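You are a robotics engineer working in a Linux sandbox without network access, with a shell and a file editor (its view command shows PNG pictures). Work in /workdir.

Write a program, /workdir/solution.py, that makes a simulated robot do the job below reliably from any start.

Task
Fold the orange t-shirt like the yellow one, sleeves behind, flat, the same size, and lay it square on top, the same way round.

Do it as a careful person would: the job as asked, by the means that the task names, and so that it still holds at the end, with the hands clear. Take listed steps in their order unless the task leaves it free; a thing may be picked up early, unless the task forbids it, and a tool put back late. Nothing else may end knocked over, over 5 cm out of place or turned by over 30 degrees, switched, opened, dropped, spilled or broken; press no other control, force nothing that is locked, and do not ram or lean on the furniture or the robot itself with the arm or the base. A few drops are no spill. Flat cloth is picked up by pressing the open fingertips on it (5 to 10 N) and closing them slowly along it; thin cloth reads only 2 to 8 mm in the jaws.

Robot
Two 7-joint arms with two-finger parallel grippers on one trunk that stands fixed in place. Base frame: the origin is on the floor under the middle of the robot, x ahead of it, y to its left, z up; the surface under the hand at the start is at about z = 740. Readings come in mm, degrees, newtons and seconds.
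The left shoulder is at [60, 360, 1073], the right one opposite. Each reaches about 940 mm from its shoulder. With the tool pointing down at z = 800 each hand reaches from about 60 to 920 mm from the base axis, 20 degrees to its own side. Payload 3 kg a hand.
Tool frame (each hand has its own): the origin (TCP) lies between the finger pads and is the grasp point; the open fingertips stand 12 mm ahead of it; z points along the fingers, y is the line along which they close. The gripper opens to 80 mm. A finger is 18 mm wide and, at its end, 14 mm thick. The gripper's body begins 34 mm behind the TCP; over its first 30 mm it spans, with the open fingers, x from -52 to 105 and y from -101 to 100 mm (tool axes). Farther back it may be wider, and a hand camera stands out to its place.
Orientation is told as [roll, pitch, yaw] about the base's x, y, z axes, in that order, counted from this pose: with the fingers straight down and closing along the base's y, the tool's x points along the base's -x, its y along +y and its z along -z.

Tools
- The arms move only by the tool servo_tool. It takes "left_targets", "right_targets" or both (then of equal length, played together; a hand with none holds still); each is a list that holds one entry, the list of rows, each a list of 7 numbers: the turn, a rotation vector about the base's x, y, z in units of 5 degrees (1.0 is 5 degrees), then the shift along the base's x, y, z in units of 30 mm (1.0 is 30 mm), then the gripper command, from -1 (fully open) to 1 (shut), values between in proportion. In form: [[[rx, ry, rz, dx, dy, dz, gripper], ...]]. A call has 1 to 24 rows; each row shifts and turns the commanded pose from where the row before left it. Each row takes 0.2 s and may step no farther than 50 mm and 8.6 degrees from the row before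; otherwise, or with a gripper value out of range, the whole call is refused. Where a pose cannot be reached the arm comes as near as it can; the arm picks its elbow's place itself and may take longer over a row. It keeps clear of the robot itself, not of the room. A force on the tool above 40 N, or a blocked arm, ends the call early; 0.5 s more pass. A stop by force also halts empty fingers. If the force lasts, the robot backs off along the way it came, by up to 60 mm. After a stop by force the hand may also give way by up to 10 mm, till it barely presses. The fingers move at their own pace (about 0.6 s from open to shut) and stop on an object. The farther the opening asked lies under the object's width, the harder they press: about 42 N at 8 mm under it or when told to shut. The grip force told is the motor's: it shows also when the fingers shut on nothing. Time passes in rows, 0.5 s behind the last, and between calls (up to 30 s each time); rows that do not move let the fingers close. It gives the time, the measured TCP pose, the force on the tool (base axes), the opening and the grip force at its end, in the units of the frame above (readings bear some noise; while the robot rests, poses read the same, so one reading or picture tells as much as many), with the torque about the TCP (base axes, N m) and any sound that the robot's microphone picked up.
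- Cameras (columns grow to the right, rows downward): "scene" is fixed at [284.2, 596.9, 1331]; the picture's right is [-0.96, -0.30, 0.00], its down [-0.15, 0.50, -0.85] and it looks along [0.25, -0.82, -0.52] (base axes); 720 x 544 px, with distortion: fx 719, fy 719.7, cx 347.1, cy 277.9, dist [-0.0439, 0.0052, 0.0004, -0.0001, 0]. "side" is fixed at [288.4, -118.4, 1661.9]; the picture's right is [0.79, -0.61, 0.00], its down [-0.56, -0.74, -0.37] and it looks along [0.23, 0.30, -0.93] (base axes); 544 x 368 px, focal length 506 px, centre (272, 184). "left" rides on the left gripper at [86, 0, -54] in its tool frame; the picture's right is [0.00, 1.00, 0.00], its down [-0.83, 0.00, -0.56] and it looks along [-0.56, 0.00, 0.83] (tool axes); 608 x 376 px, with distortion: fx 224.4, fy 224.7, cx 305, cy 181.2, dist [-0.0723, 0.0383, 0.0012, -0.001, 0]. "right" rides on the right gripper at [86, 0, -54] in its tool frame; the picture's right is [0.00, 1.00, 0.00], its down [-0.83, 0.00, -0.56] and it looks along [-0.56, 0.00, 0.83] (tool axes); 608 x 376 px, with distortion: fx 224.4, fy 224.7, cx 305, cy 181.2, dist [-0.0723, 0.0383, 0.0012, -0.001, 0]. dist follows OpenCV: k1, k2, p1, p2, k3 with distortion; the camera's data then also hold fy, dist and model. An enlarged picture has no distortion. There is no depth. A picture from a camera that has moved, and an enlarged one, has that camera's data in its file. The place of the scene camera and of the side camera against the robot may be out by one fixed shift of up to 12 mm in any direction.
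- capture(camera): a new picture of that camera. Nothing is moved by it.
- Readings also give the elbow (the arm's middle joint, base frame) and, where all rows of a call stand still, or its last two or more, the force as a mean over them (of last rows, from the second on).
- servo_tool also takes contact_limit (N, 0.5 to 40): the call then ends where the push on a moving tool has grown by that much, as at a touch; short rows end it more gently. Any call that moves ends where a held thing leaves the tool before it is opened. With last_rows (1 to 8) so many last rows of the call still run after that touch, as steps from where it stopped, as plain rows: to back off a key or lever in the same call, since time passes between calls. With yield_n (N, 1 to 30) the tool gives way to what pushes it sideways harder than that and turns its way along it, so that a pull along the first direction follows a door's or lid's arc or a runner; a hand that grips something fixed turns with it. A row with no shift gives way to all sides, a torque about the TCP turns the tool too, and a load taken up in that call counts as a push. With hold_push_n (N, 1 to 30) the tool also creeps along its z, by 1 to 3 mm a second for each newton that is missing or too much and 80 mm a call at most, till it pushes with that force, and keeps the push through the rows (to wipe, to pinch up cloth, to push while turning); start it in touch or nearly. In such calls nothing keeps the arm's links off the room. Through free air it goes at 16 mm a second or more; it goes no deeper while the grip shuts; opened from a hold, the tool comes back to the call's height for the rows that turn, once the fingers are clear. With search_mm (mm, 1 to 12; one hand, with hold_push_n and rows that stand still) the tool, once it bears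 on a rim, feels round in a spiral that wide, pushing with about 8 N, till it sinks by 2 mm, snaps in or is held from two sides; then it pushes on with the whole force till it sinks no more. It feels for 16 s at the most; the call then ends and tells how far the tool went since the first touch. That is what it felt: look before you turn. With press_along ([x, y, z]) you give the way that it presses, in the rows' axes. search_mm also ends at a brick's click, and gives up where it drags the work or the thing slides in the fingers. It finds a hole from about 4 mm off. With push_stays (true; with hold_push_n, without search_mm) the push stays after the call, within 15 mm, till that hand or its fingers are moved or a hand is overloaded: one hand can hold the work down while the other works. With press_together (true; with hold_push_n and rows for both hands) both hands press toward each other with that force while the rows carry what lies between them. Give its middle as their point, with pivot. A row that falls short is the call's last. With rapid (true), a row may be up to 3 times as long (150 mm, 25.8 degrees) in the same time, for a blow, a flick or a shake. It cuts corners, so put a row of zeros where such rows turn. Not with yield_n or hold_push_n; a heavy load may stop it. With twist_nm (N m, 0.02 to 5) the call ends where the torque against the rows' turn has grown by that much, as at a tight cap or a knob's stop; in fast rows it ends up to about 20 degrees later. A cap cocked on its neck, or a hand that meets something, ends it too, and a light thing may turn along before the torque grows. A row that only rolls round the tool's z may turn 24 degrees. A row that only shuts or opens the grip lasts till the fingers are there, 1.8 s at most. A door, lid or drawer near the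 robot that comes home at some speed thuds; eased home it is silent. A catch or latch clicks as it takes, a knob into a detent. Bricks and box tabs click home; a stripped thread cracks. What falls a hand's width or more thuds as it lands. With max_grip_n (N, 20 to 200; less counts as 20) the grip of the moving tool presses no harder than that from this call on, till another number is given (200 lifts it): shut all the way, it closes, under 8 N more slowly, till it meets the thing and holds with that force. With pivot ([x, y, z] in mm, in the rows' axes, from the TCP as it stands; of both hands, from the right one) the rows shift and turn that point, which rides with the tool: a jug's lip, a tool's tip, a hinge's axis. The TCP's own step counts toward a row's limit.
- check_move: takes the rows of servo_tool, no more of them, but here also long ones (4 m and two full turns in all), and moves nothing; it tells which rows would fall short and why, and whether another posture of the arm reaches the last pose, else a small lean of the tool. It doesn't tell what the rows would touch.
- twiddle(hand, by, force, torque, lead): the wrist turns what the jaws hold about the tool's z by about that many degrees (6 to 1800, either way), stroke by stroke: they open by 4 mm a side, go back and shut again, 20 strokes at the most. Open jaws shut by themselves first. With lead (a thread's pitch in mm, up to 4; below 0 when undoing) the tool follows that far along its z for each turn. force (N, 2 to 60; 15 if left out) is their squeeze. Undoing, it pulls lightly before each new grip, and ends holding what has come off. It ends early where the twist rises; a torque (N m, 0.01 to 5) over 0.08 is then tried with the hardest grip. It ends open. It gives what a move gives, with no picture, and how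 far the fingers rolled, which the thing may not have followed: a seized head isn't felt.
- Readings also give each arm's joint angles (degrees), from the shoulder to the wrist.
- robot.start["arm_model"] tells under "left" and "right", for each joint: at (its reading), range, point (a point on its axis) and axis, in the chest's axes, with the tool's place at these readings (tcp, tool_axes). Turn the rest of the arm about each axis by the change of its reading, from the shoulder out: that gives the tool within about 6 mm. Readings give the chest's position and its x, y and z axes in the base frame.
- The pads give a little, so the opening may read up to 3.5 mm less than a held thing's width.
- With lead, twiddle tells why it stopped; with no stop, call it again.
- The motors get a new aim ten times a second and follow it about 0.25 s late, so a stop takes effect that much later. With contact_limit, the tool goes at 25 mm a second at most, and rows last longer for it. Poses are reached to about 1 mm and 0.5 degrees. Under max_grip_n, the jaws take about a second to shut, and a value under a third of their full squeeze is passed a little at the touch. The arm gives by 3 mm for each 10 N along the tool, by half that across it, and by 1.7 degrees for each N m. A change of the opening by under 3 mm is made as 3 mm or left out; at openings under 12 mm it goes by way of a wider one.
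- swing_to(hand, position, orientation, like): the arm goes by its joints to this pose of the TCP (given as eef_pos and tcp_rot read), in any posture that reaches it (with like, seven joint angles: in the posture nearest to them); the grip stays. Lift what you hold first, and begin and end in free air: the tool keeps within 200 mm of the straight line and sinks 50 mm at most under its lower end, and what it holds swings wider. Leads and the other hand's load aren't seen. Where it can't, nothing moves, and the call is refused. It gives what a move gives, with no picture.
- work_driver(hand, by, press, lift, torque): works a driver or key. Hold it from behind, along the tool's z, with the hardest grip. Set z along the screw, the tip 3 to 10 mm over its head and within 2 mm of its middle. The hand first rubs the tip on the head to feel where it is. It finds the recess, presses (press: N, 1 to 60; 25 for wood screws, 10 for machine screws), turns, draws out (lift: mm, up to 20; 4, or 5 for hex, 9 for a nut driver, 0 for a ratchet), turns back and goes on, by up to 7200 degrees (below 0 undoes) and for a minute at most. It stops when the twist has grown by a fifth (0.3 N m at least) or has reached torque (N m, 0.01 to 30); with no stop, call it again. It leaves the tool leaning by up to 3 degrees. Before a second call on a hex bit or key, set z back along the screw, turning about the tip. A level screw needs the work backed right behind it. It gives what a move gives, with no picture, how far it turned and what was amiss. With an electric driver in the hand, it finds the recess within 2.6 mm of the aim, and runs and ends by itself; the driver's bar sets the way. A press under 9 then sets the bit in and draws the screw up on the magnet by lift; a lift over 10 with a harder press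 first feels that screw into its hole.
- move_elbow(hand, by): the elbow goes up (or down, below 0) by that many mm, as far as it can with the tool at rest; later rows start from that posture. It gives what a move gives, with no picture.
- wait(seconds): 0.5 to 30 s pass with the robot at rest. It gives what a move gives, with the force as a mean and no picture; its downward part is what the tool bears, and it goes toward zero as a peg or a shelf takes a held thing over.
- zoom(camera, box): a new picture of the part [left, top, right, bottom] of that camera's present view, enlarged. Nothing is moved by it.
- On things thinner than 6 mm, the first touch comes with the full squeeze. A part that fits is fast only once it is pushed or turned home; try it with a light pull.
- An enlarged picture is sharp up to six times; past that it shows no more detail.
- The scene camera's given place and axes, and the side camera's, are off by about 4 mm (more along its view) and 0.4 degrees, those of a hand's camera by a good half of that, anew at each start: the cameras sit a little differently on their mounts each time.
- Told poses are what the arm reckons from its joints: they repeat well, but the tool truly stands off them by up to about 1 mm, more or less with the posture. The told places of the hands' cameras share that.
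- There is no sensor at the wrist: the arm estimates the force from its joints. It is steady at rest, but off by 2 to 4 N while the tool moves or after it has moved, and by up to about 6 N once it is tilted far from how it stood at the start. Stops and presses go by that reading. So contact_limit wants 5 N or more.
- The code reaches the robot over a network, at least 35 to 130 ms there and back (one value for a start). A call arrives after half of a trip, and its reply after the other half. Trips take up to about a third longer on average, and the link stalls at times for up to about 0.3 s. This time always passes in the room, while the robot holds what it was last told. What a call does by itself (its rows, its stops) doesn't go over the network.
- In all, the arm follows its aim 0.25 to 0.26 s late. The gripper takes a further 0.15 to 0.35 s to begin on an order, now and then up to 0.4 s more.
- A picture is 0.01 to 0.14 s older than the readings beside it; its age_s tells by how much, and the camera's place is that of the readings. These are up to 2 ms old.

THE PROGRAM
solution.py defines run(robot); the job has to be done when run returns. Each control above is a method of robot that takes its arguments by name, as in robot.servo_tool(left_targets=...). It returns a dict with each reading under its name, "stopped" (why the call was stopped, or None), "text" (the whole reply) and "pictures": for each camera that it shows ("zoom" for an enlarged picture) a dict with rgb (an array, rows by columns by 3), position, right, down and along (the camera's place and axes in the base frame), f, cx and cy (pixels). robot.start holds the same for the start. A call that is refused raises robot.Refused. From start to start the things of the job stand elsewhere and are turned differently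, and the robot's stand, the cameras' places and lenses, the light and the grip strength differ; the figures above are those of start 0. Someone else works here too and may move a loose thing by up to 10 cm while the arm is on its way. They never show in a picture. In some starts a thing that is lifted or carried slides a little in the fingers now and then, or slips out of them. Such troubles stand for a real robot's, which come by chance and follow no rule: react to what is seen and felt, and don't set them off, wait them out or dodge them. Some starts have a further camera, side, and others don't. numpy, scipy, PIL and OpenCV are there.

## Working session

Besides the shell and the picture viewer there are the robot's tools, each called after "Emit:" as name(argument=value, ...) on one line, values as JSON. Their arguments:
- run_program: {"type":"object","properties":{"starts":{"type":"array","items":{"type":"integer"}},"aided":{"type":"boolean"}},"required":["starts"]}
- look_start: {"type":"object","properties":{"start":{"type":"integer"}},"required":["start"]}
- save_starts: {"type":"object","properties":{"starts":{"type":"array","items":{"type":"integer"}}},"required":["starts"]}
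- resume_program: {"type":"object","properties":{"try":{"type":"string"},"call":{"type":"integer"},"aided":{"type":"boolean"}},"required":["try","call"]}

Start 0 reads:
t: 0.0
left_eef_pos: [573.0, 216.7, 1075.4]
left_tcp_rot: [0.0, 0.0, 0.0]
left_ft_force: [0.0, 0.0, 0.0]
left_moment: [0.0, 0.0, 0.0]
left_width: 79.9
left_gripper_force: 0.1
left_joint angles: [10.2, -2.7, 5.3, 121.1, 0.3, 61.5, 15.4]
left_elbow: [125.0, 340.9, 1393.0]
right_eef_pos: [596.5, -248.8, 1000.8]
right_tcp_rot: [0.0, 0.0, 0.1]
right_ft_force: [0.0, 0.0, 0.0]
right_moment: [0.0, 0.0, 0.0]
right_width: 79.9
right_gripper_force: 0.0
right_joint angles: [7.1, 4.6, 4.7, 123.8, -0.5, 51.7, 12.0]
right_elbow: [166.1, -340.0, 1380.9]
chest position: [0.1, 0.0, 1072.9]
chest axes: [[1.0, 0.0, 0.0], [0.0, 1.0, 0.0], [0.0, 0.0, 1.0]]
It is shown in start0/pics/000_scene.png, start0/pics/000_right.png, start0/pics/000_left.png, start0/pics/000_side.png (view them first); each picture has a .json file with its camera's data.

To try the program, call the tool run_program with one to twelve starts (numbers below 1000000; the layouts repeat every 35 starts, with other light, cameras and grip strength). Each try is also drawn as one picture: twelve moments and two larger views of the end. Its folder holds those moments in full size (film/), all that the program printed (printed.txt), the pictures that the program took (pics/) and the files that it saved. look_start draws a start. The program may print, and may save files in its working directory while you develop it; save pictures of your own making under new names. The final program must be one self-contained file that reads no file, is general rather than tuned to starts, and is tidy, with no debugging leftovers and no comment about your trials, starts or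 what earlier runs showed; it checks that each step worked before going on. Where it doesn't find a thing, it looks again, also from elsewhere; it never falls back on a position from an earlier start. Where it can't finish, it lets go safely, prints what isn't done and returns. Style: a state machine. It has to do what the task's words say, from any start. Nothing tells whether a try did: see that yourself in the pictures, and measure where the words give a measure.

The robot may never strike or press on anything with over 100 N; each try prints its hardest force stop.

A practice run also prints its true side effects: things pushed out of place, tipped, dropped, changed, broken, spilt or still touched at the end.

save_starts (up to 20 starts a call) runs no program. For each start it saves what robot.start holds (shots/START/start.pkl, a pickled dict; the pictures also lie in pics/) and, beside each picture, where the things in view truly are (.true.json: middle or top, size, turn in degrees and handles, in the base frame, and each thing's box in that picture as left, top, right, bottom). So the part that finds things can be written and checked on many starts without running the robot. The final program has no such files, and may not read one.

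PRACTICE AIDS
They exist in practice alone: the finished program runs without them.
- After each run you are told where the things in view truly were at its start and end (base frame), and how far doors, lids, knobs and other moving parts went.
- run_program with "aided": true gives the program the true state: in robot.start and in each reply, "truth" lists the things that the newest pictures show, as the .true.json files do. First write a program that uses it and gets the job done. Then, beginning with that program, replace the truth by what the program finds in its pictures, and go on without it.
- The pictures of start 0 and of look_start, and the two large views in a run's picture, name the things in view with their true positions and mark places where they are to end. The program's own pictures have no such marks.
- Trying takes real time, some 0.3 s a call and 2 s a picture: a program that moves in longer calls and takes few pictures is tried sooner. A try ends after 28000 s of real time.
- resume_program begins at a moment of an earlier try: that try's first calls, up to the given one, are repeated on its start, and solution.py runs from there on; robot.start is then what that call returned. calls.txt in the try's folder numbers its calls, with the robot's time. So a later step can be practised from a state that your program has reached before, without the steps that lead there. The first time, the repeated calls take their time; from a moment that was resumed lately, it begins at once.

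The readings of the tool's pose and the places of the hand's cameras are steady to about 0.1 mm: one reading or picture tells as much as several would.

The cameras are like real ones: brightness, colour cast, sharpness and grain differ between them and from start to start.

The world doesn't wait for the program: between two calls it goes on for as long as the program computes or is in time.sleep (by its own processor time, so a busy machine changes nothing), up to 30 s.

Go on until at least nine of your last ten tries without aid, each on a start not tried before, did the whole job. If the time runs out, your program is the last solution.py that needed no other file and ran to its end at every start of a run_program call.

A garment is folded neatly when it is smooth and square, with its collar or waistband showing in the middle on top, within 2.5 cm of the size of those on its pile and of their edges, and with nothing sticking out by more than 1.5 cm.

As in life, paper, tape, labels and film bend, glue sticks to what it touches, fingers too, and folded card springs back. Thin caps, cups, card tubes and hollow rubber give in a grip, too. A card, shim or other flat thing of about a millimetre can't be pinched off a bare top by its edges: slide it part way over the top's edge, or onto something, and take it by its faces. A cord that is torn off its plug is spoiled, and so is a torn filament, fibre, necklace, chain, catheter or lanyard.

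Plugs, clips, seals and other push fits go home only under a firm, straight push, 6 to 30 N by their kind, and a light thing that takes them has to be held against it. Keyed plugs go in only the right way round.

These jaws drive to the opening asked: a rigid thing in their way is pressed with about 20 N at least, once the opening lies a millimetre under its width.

```bash
cd /workdir; ls -laR . | head -50; for f in start0/pics/*.json; do echo $f; cat $f; echo; done; nproc; free -g; python3 -V; pip list 2>/dev/null
```

```text
.:
total 16
drwxr-xr-x  4 agent agent 4096 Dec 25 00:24 .
drwxr-xr-x 22 root  root  4096 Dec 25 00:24 ..
drwxr-xr-x  2 agent agent 4096 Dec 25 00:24 pics
drwxr-xr-x  3 agent agent 4096 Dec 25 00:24 start0

./pics:
total 8
drwxr-xr-x 2 agent agent 4096 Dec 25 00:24 .
drwxr-xr-x 4 agent agent 4096 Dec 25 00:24 ..

./start0:
total 12
drwxr-xr-x 3 agent agent 4096 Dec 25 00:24 .
drwxr-xr-x 4 agent agent 4096 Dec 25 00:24 ..
drwxr-xr-x 2 agent agent 4096 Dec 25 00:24 pics

./start0/pics:
total 1332
drwxr-xr-x 2 agent agent   4096 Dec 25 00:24 .
drwxr-xr-x 3 agent agent   4096 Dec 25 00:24 ..
-rw-r--r-- 1 agent agent    270 Jan  1  1970 000_left.json
-rw-r--r-- 1 agent agent 269585 Jan  1  1970 000_left.png
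-rw-r--r-- 1 agent agent    272 Jan  1  1970 000_right.json
-rw-r--r-- 1 agent agent 284937 Jan  1  1970 000_right.png
-rw-r--r-- 1 agent agent    276 Jan  1  1970 000_scene.json
-rw-r--r-- 1 agent agent 508664 Jan  1  1970 000_scene.png
-rw-r--r-- 1 agent agent    196 Jan  1  1970 000_side.json
-rw-r--r-- 1 agent agent 266717 Jan  1  1970 000_side.png
start0/pics/000_left.json
{"position": [486.5, 216.2, 1130.1], "right": [-0.0012, 1.0, 0.0003], "down": [0.8262, 0.0008, 0.5633], "along": [0.5633, 0.001, -0.8262], "f": 224.4, "cx": 305.0, "cy": 181.2, "fy": 224.7, "dist": [-0.0723, 0.0383, 0.0012, -0.001, 0], "model": "radial", "age_s": 0.045}
start0/pics/000_right.json
{"position": [510.3, -248.3, 1056.2], "right": [-0.0021, 1.0, 0.0002], "down": [0.8269, 0.0016, 0.5624], "along": [0.5624, 0.0013, -0.8269], "f": 224.4, "cx": 305.0, "cy": 181.2, "fy": 224.7, "dist": [-0.0723, 0.0383, 0.0012, -0.001, 0], "model": "radial", "age_s": 0.029}
start0/pics/000_scene.json
{"position": [284.2, 596.9, 1331.0], "right": [-0.9554, -0.2954, 0.0], "down": [-0.1534, 0.4962, -0.8546], "along": [0.2525, -0.8164, -0.5193], "f": 719.0, "cx": 347.1, "cy": 277.9, "fy": 719.7, "dist": [-0.0439, 0.0052, 0.0004, -0.0001, 0], "model": "radial", "age_s": 0.042}
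start0/pics/000_side.json
{"position": [288.4, -118.4, 1661.9], "right": [0.7946, -0.6072, 0.0], "down": [-0.5631, -0.7369, -0.3739], "along": [0.227, 0.2971, -0.9275], "f": 505.5, "cx": 272.0, "cy": 184.0, "age_s": 0.028}
2
               total        used        free      shared  buff/cache   available
Mem:               3           0           3           0           0           3
Swap:              0           0           0
Python 3.13.15
```

View /workdir/start0/pics/000_scene.png

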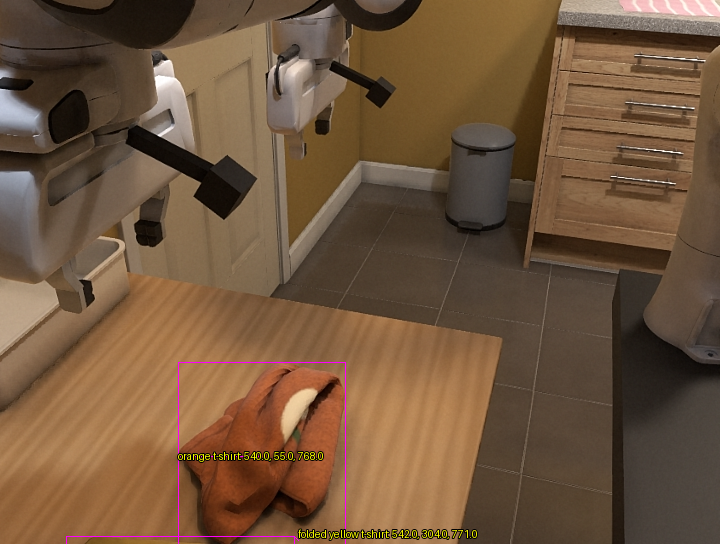

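View /workdir/start0/pics/000_right.png

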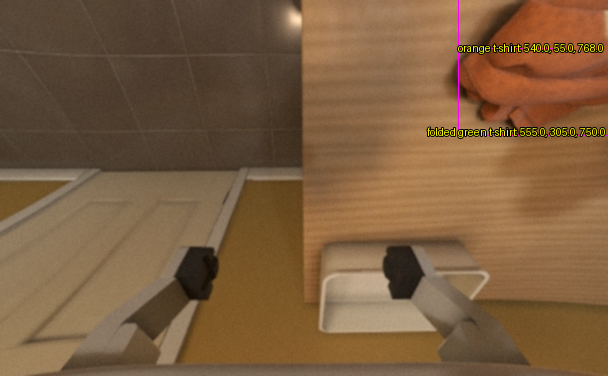

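View /workdir/start0/pics/000_left.png

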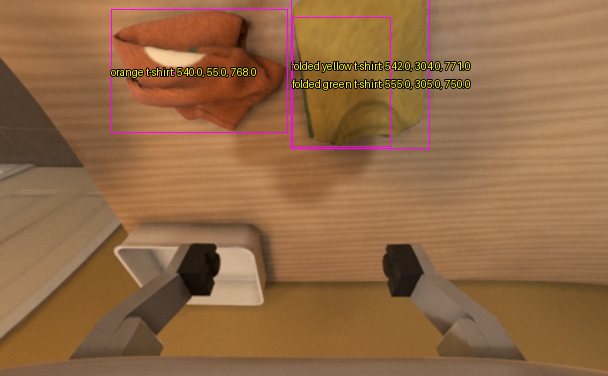

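View /workdir/start0/pics/000_side.png

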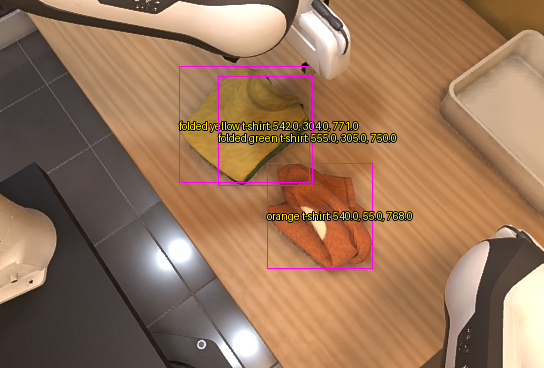

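Emit:
save_starts(starts=[0,1,2,3,4,5,6,7,8,9,10,11,12,13,14,15,16,17,18,19])

```text
shots/0: start.pkl, pics/000_scene.true.json, pics/000_right.true.json, pics/000_left.true.json, pics/000_side.true.json
shots/1: start.pkl, pics/000_scene.true.json, pics/000_right.true.json, pics/000_left.true.json, pics/000_side.true.json
shots/2: start.pkl, pics/000_scene.true.json, pics/000_right.true.json, pics/000_left.true.json, pics/000_side.true.json
shots/3: start.pkl, pics/000_scene.true.json, pics/000_right.true.json, pics/000_left.true.json, pics/000_side.true.json
shots/4: start.pkl, pics/000_scene.true.json, pics/000_right.true.json, pics/000_left.true.json, pics/000_side.true.json
shots/5: start.pkl, pics/000_scene.true.json, pics/000_right.true.json, pics/000_left.true.json, pics/000_side.true.json
shots/6: start.pkl, pics/000_scene.true.json, pics/000_right.true.json, pics/000_left.true.json, pics/000_side.true.json
shots/7: start.pkl, pics/000_scene.true.json, pics/000_right.true.json, pics/000_left.true.json, pics/000_side.true.json
shots/8: start.pkl, pics/000_scene.true.json, pics/000_right.true.json, pics/000_left.true.json, pics/000_side.true.json
shots/9: start.pkl, pics/000_scene.true.json, pics/000_right.true.json, pics/000_left.true.json, pics/000_side.true.json
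shots/10: start.pkl, pics/000_scene.true.json, pics/000_right.true.json, pics/000_left.true.json, pics/000_side.true.json
shots/11: start.pkl, pics/000_scene.true.json, pics/000_right.true.json, pics/000_left.true.json, pics/000_side.true.json
shots/12: start.pkl, pics/000_scene.true.json, pics/000_right.true.json, pics/000_left.true.json, pics/000_side.true.json
shots/13: start.pkl, pics/000_scene.true.json, pics/000_right.true.json, pics/000_left.true.json, pics/000_side.true.json
shots/14: start.pkl, pics/000_scene.true.json, pics/000_right.true.json, pics/000_left.true.json, pics/000_side.true.json
shots/15: start.pkl, pics/000_scene.true.json, pics/000_right.true.json, pics/000_left.true.json, pics/000_side.true.json
shots/16: start.pkl, pics/000_scene.true.json, pics/000_right.true.json, pics/000_left.true.json, pics/000_side.true.json
shots/17: start.pkl, pics/000_scene.true.json, pics/000_right.true.json, pics/000_left.true.json, pics/000_side.true.json
shots/18: start.pkl, pics/000_scene.true.json, pics/000_right.true.json, pics/000_left.true.json, pics/000_side.true.json
shots/19: start.pkl, pics/000_scene.true.json, pics/000_right.true.json, pics/000_left.true.json, pics/000_side.true.json
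```

Emit:
look_start(start=1)

```text
t: 0.0
left_eef_pos: [550.0, 173.8, 1004.5]
left_tcp_rot: [-0.1, 0.4, 0.2]
left_ft_force: [0.0, 0.0, 0.0]
left_moment: [0.0, 0.0, 0.0]
left_width: 80.0
left_gripper_force: 0.1
left_joint angles: [15.4, 0.7, 5.4, 128.1, 0.2, 51.5, 20.9]
left_elbow: [141.0, 330.1, 1387.9]
right_eef_pos: [492.1, -268.9, 1059.9]
right_tcp_rot: [-0.1, 0.1, 0.0]
right_ft_force: [0.0, 0.0, 0.0]
right_moment: [0.0, 0.0, 0.0]
right_width: 80.0
right_gripper_force: 0.0
right_joint angles: [7.0, -17.5, 4.8, 139.2, 1.6, 58.3, 10.6]
right_elbow: [42.8, -355.0, 1398.9]
chest position: [-0.2, 0.1, 1073.0]
chest axes: [[1.0, 0.0, 0.0], [0.0, 1.0, 0.0], [0.0, 0.0, 1.0]]
pictures: runs/002_start1/pics/000_scene.png, runs/002_start1/pics/000_right.png, runs/002_start1/pics/000_left.png, runs/002_start1/pics/000_side.png
```

Emit:
save_starts(starts=[20,21,22,23,24,25,26,27,28,29,30,31,32,33,34,35,36,37,38,39])

```text
shots/20: start.pkl, pics/000_scene.true.json, pics/000_right.true.json, pics/000_left.true.json, pics/000_side.true.json
shots/21: start.pkl, pics/000_scene.true.json, pics/000_right.true.json, pics/000_left.true.json, pics/000_side.true.json
shots/22: start.pkl, pics/000_scene.true.json, pics/000_right.true.json, pics/000_left.true.json, pics/000_side.true.json
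shots/23: start.pkl, pics/000_scene.true.json, pics/000_right.true.json, pics/000_left.true.json, pics/000_side.true.json
shots/24: start.pkl, pics/000_scene.true.json, pics/000_right.true.json, pics/000_left.true.json, pics/000_side.true.json
shots/25: start.pkl, pics/000_scene.true.json, pics/000_right.true.json, pics/000_left.true.json, pics/000_side.true.json
shots/26: start.pkl, pics/000_scene.true.json, pics/000_right.true.json, pics/000_left.true.json, pics/000_side.true.json
shots/27: start.pkl, pics/000_scene.true.json, pics/000_right.true.json, pics/000_left.true.json, pics/000_side.true.json
shots/28: start.pkl, pics/000_scene.true.json, pics/000_right.true.json, pics/000_left.true.json, pics/000_side.true.json
shots/29: start.pkl, pics/000_scene.true.json, pics/000_right.true.json, pics/000_left.true.json, pics/000_side.true.json
shots/30: start.pkl, pics/000_scene.true.json, pics/000_right.true.json, pics/000_left.true.json, pics/000_side.true.json
shots/31: start.pkl, pics/000_scene.true.json, pics/000_right.true.json, pics/000_left.true.json, pics/000_side.true.json
shots/32: start.pkl, pics/000_scene.true.json, pics/000_right.true.json, pics/000_left.true.json, pics/000_side.true.json
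shots/33: start.pkl, pics/000_scene.true.json, pics/000_right.true.json, pics/000_left.true.json, pics/000_side.true.json
shots/34: start.pkl, pics/000_scene.true.json, pics/000_right.true.json, pics/000_left.true.json, pics/000_side.true.json
shots/35: start.pkl, pics/000_scene.true.json, pics/000_right.true.json, pics/000_left.true.json, pics/000_side.true.json
shots/36: start.pkl, pics/000_scene.true.json, pics/000_right.true.json, pics/000_left.true.json, pics/000_side.true.json
shots/37: start.pkl, pics/000_scene.true.json, pics/000_right.true.json, pics/000_left.true.json, pics/000_side.true.json
shots/38: start.pkl, pics/000_scene.true.json, pics/000_right.true.json, pics/000_left.true.json, pics/000_side.true.json
shots/39: start.pkl, pics/000_scene.true.json, pics/000_right.true.json, pics/000_left.true.json, pics/000_side.true.json
```

```bash
cd /workdir; ls shots/0 shots/0/pics; cat shots/0/pics/000_side.true.json; echo; python3 -c "
import pickle
s=pickle.load(open('shots/0/start.pkl','rb'))
for k,v in s.items():
    if k=='pictures':
        for c,p in v.items(): print(c,{a:(b if a!='rgb' else b.shape) for a,b in p.items()})
    else: print(k,repr(v))
import numpy, scipy, cv2, PIL
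print(numpy.__version__, scipy.__version__, cv2.__version__)
"; python3 -c "help('modules')" 2>/dev/null | tail -80; which gcc g++ cc clang
```

```text
shots/0:
pics
start.pkl

shots/0/pics:
000_left.json
000_left.png
000_left.true.json
000_right.json
000_right.png
000_right.true.json
000_scene.json
000_scene.png
000_scene.true.json
000_side.json
000_side.png
000_side.true.json
{"time_s": 0.0, "things": [{"name": "orange t-shirt", "centre": [540.0, 55.0, 768.0], "corners": [[532.0, 188.0, 743.0], [459.0, 87.0, 760.0], [557.0, -55.0, 765.0], [637.0, 89.0, 742.0]], "top_z": 814.0, "own_corners": [[545.0, 98.0, 742.0], [528.0, 29.0, 741.0], [608.0, 72.0, 751.0], [575.0, 125.0, 741.0]], "lies_open": 0.19, "neck": [578.0, 108.0, 754.0], "box": [267, 163, 372, 268]}, {"name": "folded yellow t-shirt", "centre": [542.0, 304.0, 771.0], "size": [189.0, 229.0, 21.0], "yaw": -78.0, "tilt": 0, "foot_top_z": [761.0, 782.0], "box": [179, 66, 309, 182]}, {"name": "folded green t-shirt", "centre": [555.0, 305.0, 750.0], "size": [189.0, 229.0, 21.0], "yaw": -81.0, "tilt": 0, "foot_top_z": [738.0, 762.0], "box": [218, 76, 312, 185]}]}
stopped None
text 't: 0.0\nleft_eef_pos: [573.0, 216.7, 1075.4]\nleft_tcp_rot: [0.0, 0.0, 0.0]\nleft_ft_force: [0.0, 0.0, 0.0]\nleft_moment: [0.0, 0.0, 0.0]\nleft_width: 79.9\nleft_gripper_force: 0.1\nleft_joint angles: [10.2, -2.7, 5.3, 121.1, 0.3, 61.5, 15.4]\nleft_elbow: [125.0, 340.9, 1393.0]\nright_eef_pos: [596.5, -248.8, 1000.8]\nright_tcp_rot: [0.0, 0.0, 0.1]\nright_ft_force: [0.0, 0.0, 0.0]\nright_moment: [0.0, 0.0, 0.0]\nright_width: 79.9\nright_gripper_force: 0.0\nright_joint angles: [7.1, 4.6, 4.7, 123.8, -0.5, 51.7, 12.0]\nright_elbow: [166.1, -340.0, 1380.9]\nchest position: [0.1, 0.0, 1072.9]\nchest axes: [[1.0, 0.0, 0.0], [0.0, 1.0, 0.0], [0.0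, 0.0, 1.0]]'
t 0.0
left_eef_pos [573.0, 216.7, 1075.4]
left_tcp_rot [0.0, 0.0, 0.0]
left_ft_force [0.0, 0.0, 0.0]
left_moment [0.0, 0.0, 0.0]
left_width 79.9
left_gripper_force 0.1
left_joint angles [10.2, -2.7, 5.3, 121.1, 0.3, 61.5, 15.4]
left_elbow [125.0, 340.9, 1393.0]
right_eef_pos [596.5, -248.8, 1000.8]
right_tcp_rot [0.0, 0.0, 0.1]
right_ft_force [0.0, 0.0, 0.0]
right_moment [0.0, 0.0, 0.0]
right_width 79.9
right_gripper_force 0.0
right_joint angles [7.1, 4.6, 4.7, 123.8, -0.5, 51.7, 12.0]
right_elbow [166.1, -340.0, 1380.9]
chest position [0.1, 0.0, 1072.9]
chest axes [[1.0, 0.0, 0.0], [0.0, 1.0, 0.0], [0.0, 0.0, 1.0]]
scene {'position': array([ 284.2,  596.9, 1331. ]), 'right': array([-0.9554, -0.2954,  0.    ]), 'down': array([-0.1534,  0.4962, -0.8546]), 'along': array([ 0.2525, -0.8164, -0.5193]), 'f': 719.0, 'cx': 347.1, 'cy': 277.9, 'fy': 719.7, 'dist': array([-0.0439,  0.0052,  0.0004, -0.0001,  0.    ]), 'model': 'radial', 'age_s': 0.042, 'rgb': (544, 720, 3)}
right {'position': array([ 510.3, -248.3, 1056.2]), 'right': array([-2.1e-03,  1.0e+00,  2.0e-04]), 'down': array([0.8269, 0.0016, 0.5624]), 'along': array([ 0.5624,  0.0013, -0.8269]), 'f': 224.4, 'cx': 305.0, 'cy': 181.2, 'fy': 224.7, 'dist': array([-0.0723,  0.0383,  0.0012, -0.001 ,  0.    ]), 'model': 'radial', 'age_s': 0.029, 'rgb': (376, 608, 3)}
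left {'position': array([ 486.5,  216.2, 1130.1]), 'right': array([-1.2e-03,  1.0e+00,  3.0e-04]), 'down': array([8.262e-01, 8.000e-04, 5.633e-01]), 'along': array([ 0.5633,  0.001 , -0.8262]), 'f': 224.4, 'cx': 305.0, 'cy': 181.2, 'fy': 224.7, 'dist': array([-0.0723,  0.0383,  0.0012, -0.001 ,  0.    ]), 'model': 'radial', 'age_s': 0.045, 'rgb': (376, 608, 3)}
side {'position': array([ 288.4, -118.4, 1661.9]), 'right': array([ 0.7946, -0.6072,  0.    ]), 'down': array([-0.5631, -0.7369, -0.3739]), 'along': array([ 0.227 ,  0.2971, -0.9275]), 'f': 505.5, 'cx': 272.0, 'cy': 184.0, 'age_s': 0.028, 'rgb': (368, 544, 3)}
arm_model {'left': {'at': [10.22, -2.71, 5.32, 121.14, 0.29, 61.54, 15.41], 'range': [[-164.0, 164.0], [-99.0, 99.0], [-164.0, 164.0], [6.0, 174.0], [-164.0, 164.0], [-33.0, 179.0], [-209.0, 119.0]], 'point': [[60.0, 360.0, 0.0], [60.0, 360.0, 0.0], [45.3, 362.7, 315.6], [124.7, 340.6, 319.5], [488.0, 240.1, 209.2], [488.0, 240.1, 209.2], [572.9, 216.7, 102.3]], 'axis': [[0.0, 0.0, -1.0], [0.1774, 0.9841, 0.0], [0.0466, -0.0084, -0.9989], [0.2678, 0.9635, 0.0044], [-0.8478, 0.2335, 0.4761], [0.2655, 0.9641, 0.0], [-0.0005, 0.0002, 1.0]], 'slides': [False, False, False, False, False, False, False], 'tcp': [572.9, 216.7, 2.3], 'tool_axes': [[-1.0, -0.0001, -0.0005], [-0.0001, 1.0, -0.0002], [0.0005, -0.0002, -1.0]]}, 'right': {'at': [7.09, 4.62, 4.68, 123.75, -0.49, 51.66, 12.01], 'range': [[-164.0, 164.0], [-99.0, 99.0], [-164.0, 164.0], [6.0, 174.0], [-164.0, 164.0], [-33.0, 179.0], [-209.0, 119.0]], 'point': [[60.0, -360.0, 0.0], [60.0, -360.0, 0.0], [85.2, -356.9, 315.0], [165.7, -340.1, 308.4], [510.4, -267.1, 134.8], [510.4, -267.1, 134.8], [596.5, -248.8, 27.8]], 'axis': [[0.0, 0.0, 1.0], [-0.1234, 0.9924, 0.0], [0.0799, 0.0099, 0.9968], [-0.2038, 0.979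, 0.0066], [0.7669, 0.1638, -0.6205], [-0.209, 0.9779, -0.0001], [-0.0002, -0.0002, -1.0]], 'slides': [False, False, False, False, False, False, False], 'tcp': [596.5, -248.8, -72.2], 'tool_axes': [[-1.0, -0.001, 0.0002], [-0.001, 1.0, -0.0002], [-0.0002, -0.0002, -1.0]]}}
2.3.5 1.16.1 4.12.0
__future__          _string             fileinput           resource
__hello__           _strptime           fnmatch             rlcompleter
__phello__          _struct             fractions           robot_link
_abc                _suggestions        fsspec              runpy
_aix_support        _symtable           ftplib              sched
_android_support    _sysconfig          functools           scipy
_apple_support      _sysconfigdata__linux_x86_64-linux-gnu gc                  secrets
_ast                _testbuffer         genericpath         select
_asyncio            _testcapi           getopt              selectors
_bisect             _testclinic         getpass             shelve
_blake2             _testclinic_limited gettext             shlex
_bz2                _testexternalinspection glfw                shutil
_codecs             _testimportmultiple glob                signal
_codecs_cn          _testinternalcapi   graphlib            site
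_codecs_hk          _testlimitedcapi    grp                 smtplib
_codecs_iso2022     _testmultiphase     gzip                socket
_codecs_jp          _testsinglephase    hashlib             socketserver
_codecs_kr          _thread             heapq               sqlite3
_codecs_tw          _threading_local    hmac                sre_compile
_collections        _tokenize           html                sre_constants
_collections_abc    _tracemalloc        http                sre_parse
_colorize           _typing             idlelib             ssl
_compat_pickle      _uuid               imaplib             stat
_compression        _warnings           importlib           statistics
_contextvars        _weakref            importlib_resources string
_csv                _weakrefset         inspect             stringprep
_ctypes             _xxtestfuzz         io                  struct
_ctypes_test        _zoneinfo           ipaddress           subprocess
_curses             abc                 itertools           symtable
_curses_panel       absl                json                sys
_datetime           antigravity         keyword             sysconfig
_dbm                argparse            linecache           syslog
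_decimal            array               locale              tabnanny
_elementtree        ast                 logging             tarfile
_functools          asyncio             lzma                tempfile
_gdbm               atexit              mailbox             termios
_hashlib            base64              marshal             test
_heapq              bdb                 math                textwrap
_imp                binascii            mimetypes           this
_interpchannels     bisect              mmap                threading
_interpqueues       builtins            modulefinder        time
_interpreters       bz2                 mujoco              timeit
_io                 cProfile            multiprocessing     tkinter
_ios_support        calendar            netrc               token
_json               cmath               ntpath              tokenize
_locale             cmd                 nturl2path          tomllib
_lsprof             code                numbers             trace
_lzma               codecs              numpy               traceback
_markupbase         codeop              opcode              tracemalloc
_md5                collections         operator            tty
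_multibytecodec     colorsys            optparse            turtle
_multiprocessing    compileall          os                  turtledemo
_opcode             concurrent          pathlib             types
_opcode_metadata    configparser        pdb                 typing
_operator           contextlib          pickle              typing_extensions
_osx_support        contextvars         pickletools         unicodedata
_pickle             copy                pkgutil             unittest
_posixshmem         copyreg             platform            urllib
_posixsubprocess    csv                 plistlib            uuid
_py_abc             ctypes              poplib              venv
_pydatetime         curses              posix               warnings
_pydecimal          cv2                 posixpath           wave
_pyio               dataclasses         pprint              weakref
_pylong             datetime            profile             webbrowser
_pyrepl             dbm                 pstats              wsgiref
_queue              decimal             pty                 xml
_random             difflib             pwd                 xmlrpc
_sha1               dis                 py_compile          xxlimited
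_sha2               doctest             pyclbr              xxlimited_35
_sha3               email               pydoc               xxsubtype
_signal             encodings           pydoc_data          zipapp
_sitebuiltins       ensurepip           pyexpat             zipfile
_socket             enum                queue               zipimport
_sqlite3            errno               quopri              zipp
_sre                etils               random              zlib
_ssl                faulthandler        re                  zoneinfo

Enter any module name to get more help.  Or, type "modules spam" to search
for modules whose name or summary contain the string "spam".
which: no gcc in (/usr/local/sbin:/usr/local/bin:/usr/sbin:/usr/bin:/sbin:/bin)
which: no g++ in (/usr/local/sbin:/usr/local/bin:/usr/sbin:/usr/bin:/sbin:/bin)
which: no cc in (/usr/local/sbin:/usr/local/bin:/usr/sbin:/usr/bin:/sbin:/bin)
which: no clang in (/usr/local/sbin:/usr/local/bin:/usr/sbin:/usr/bin:/sbin:/bin)
```

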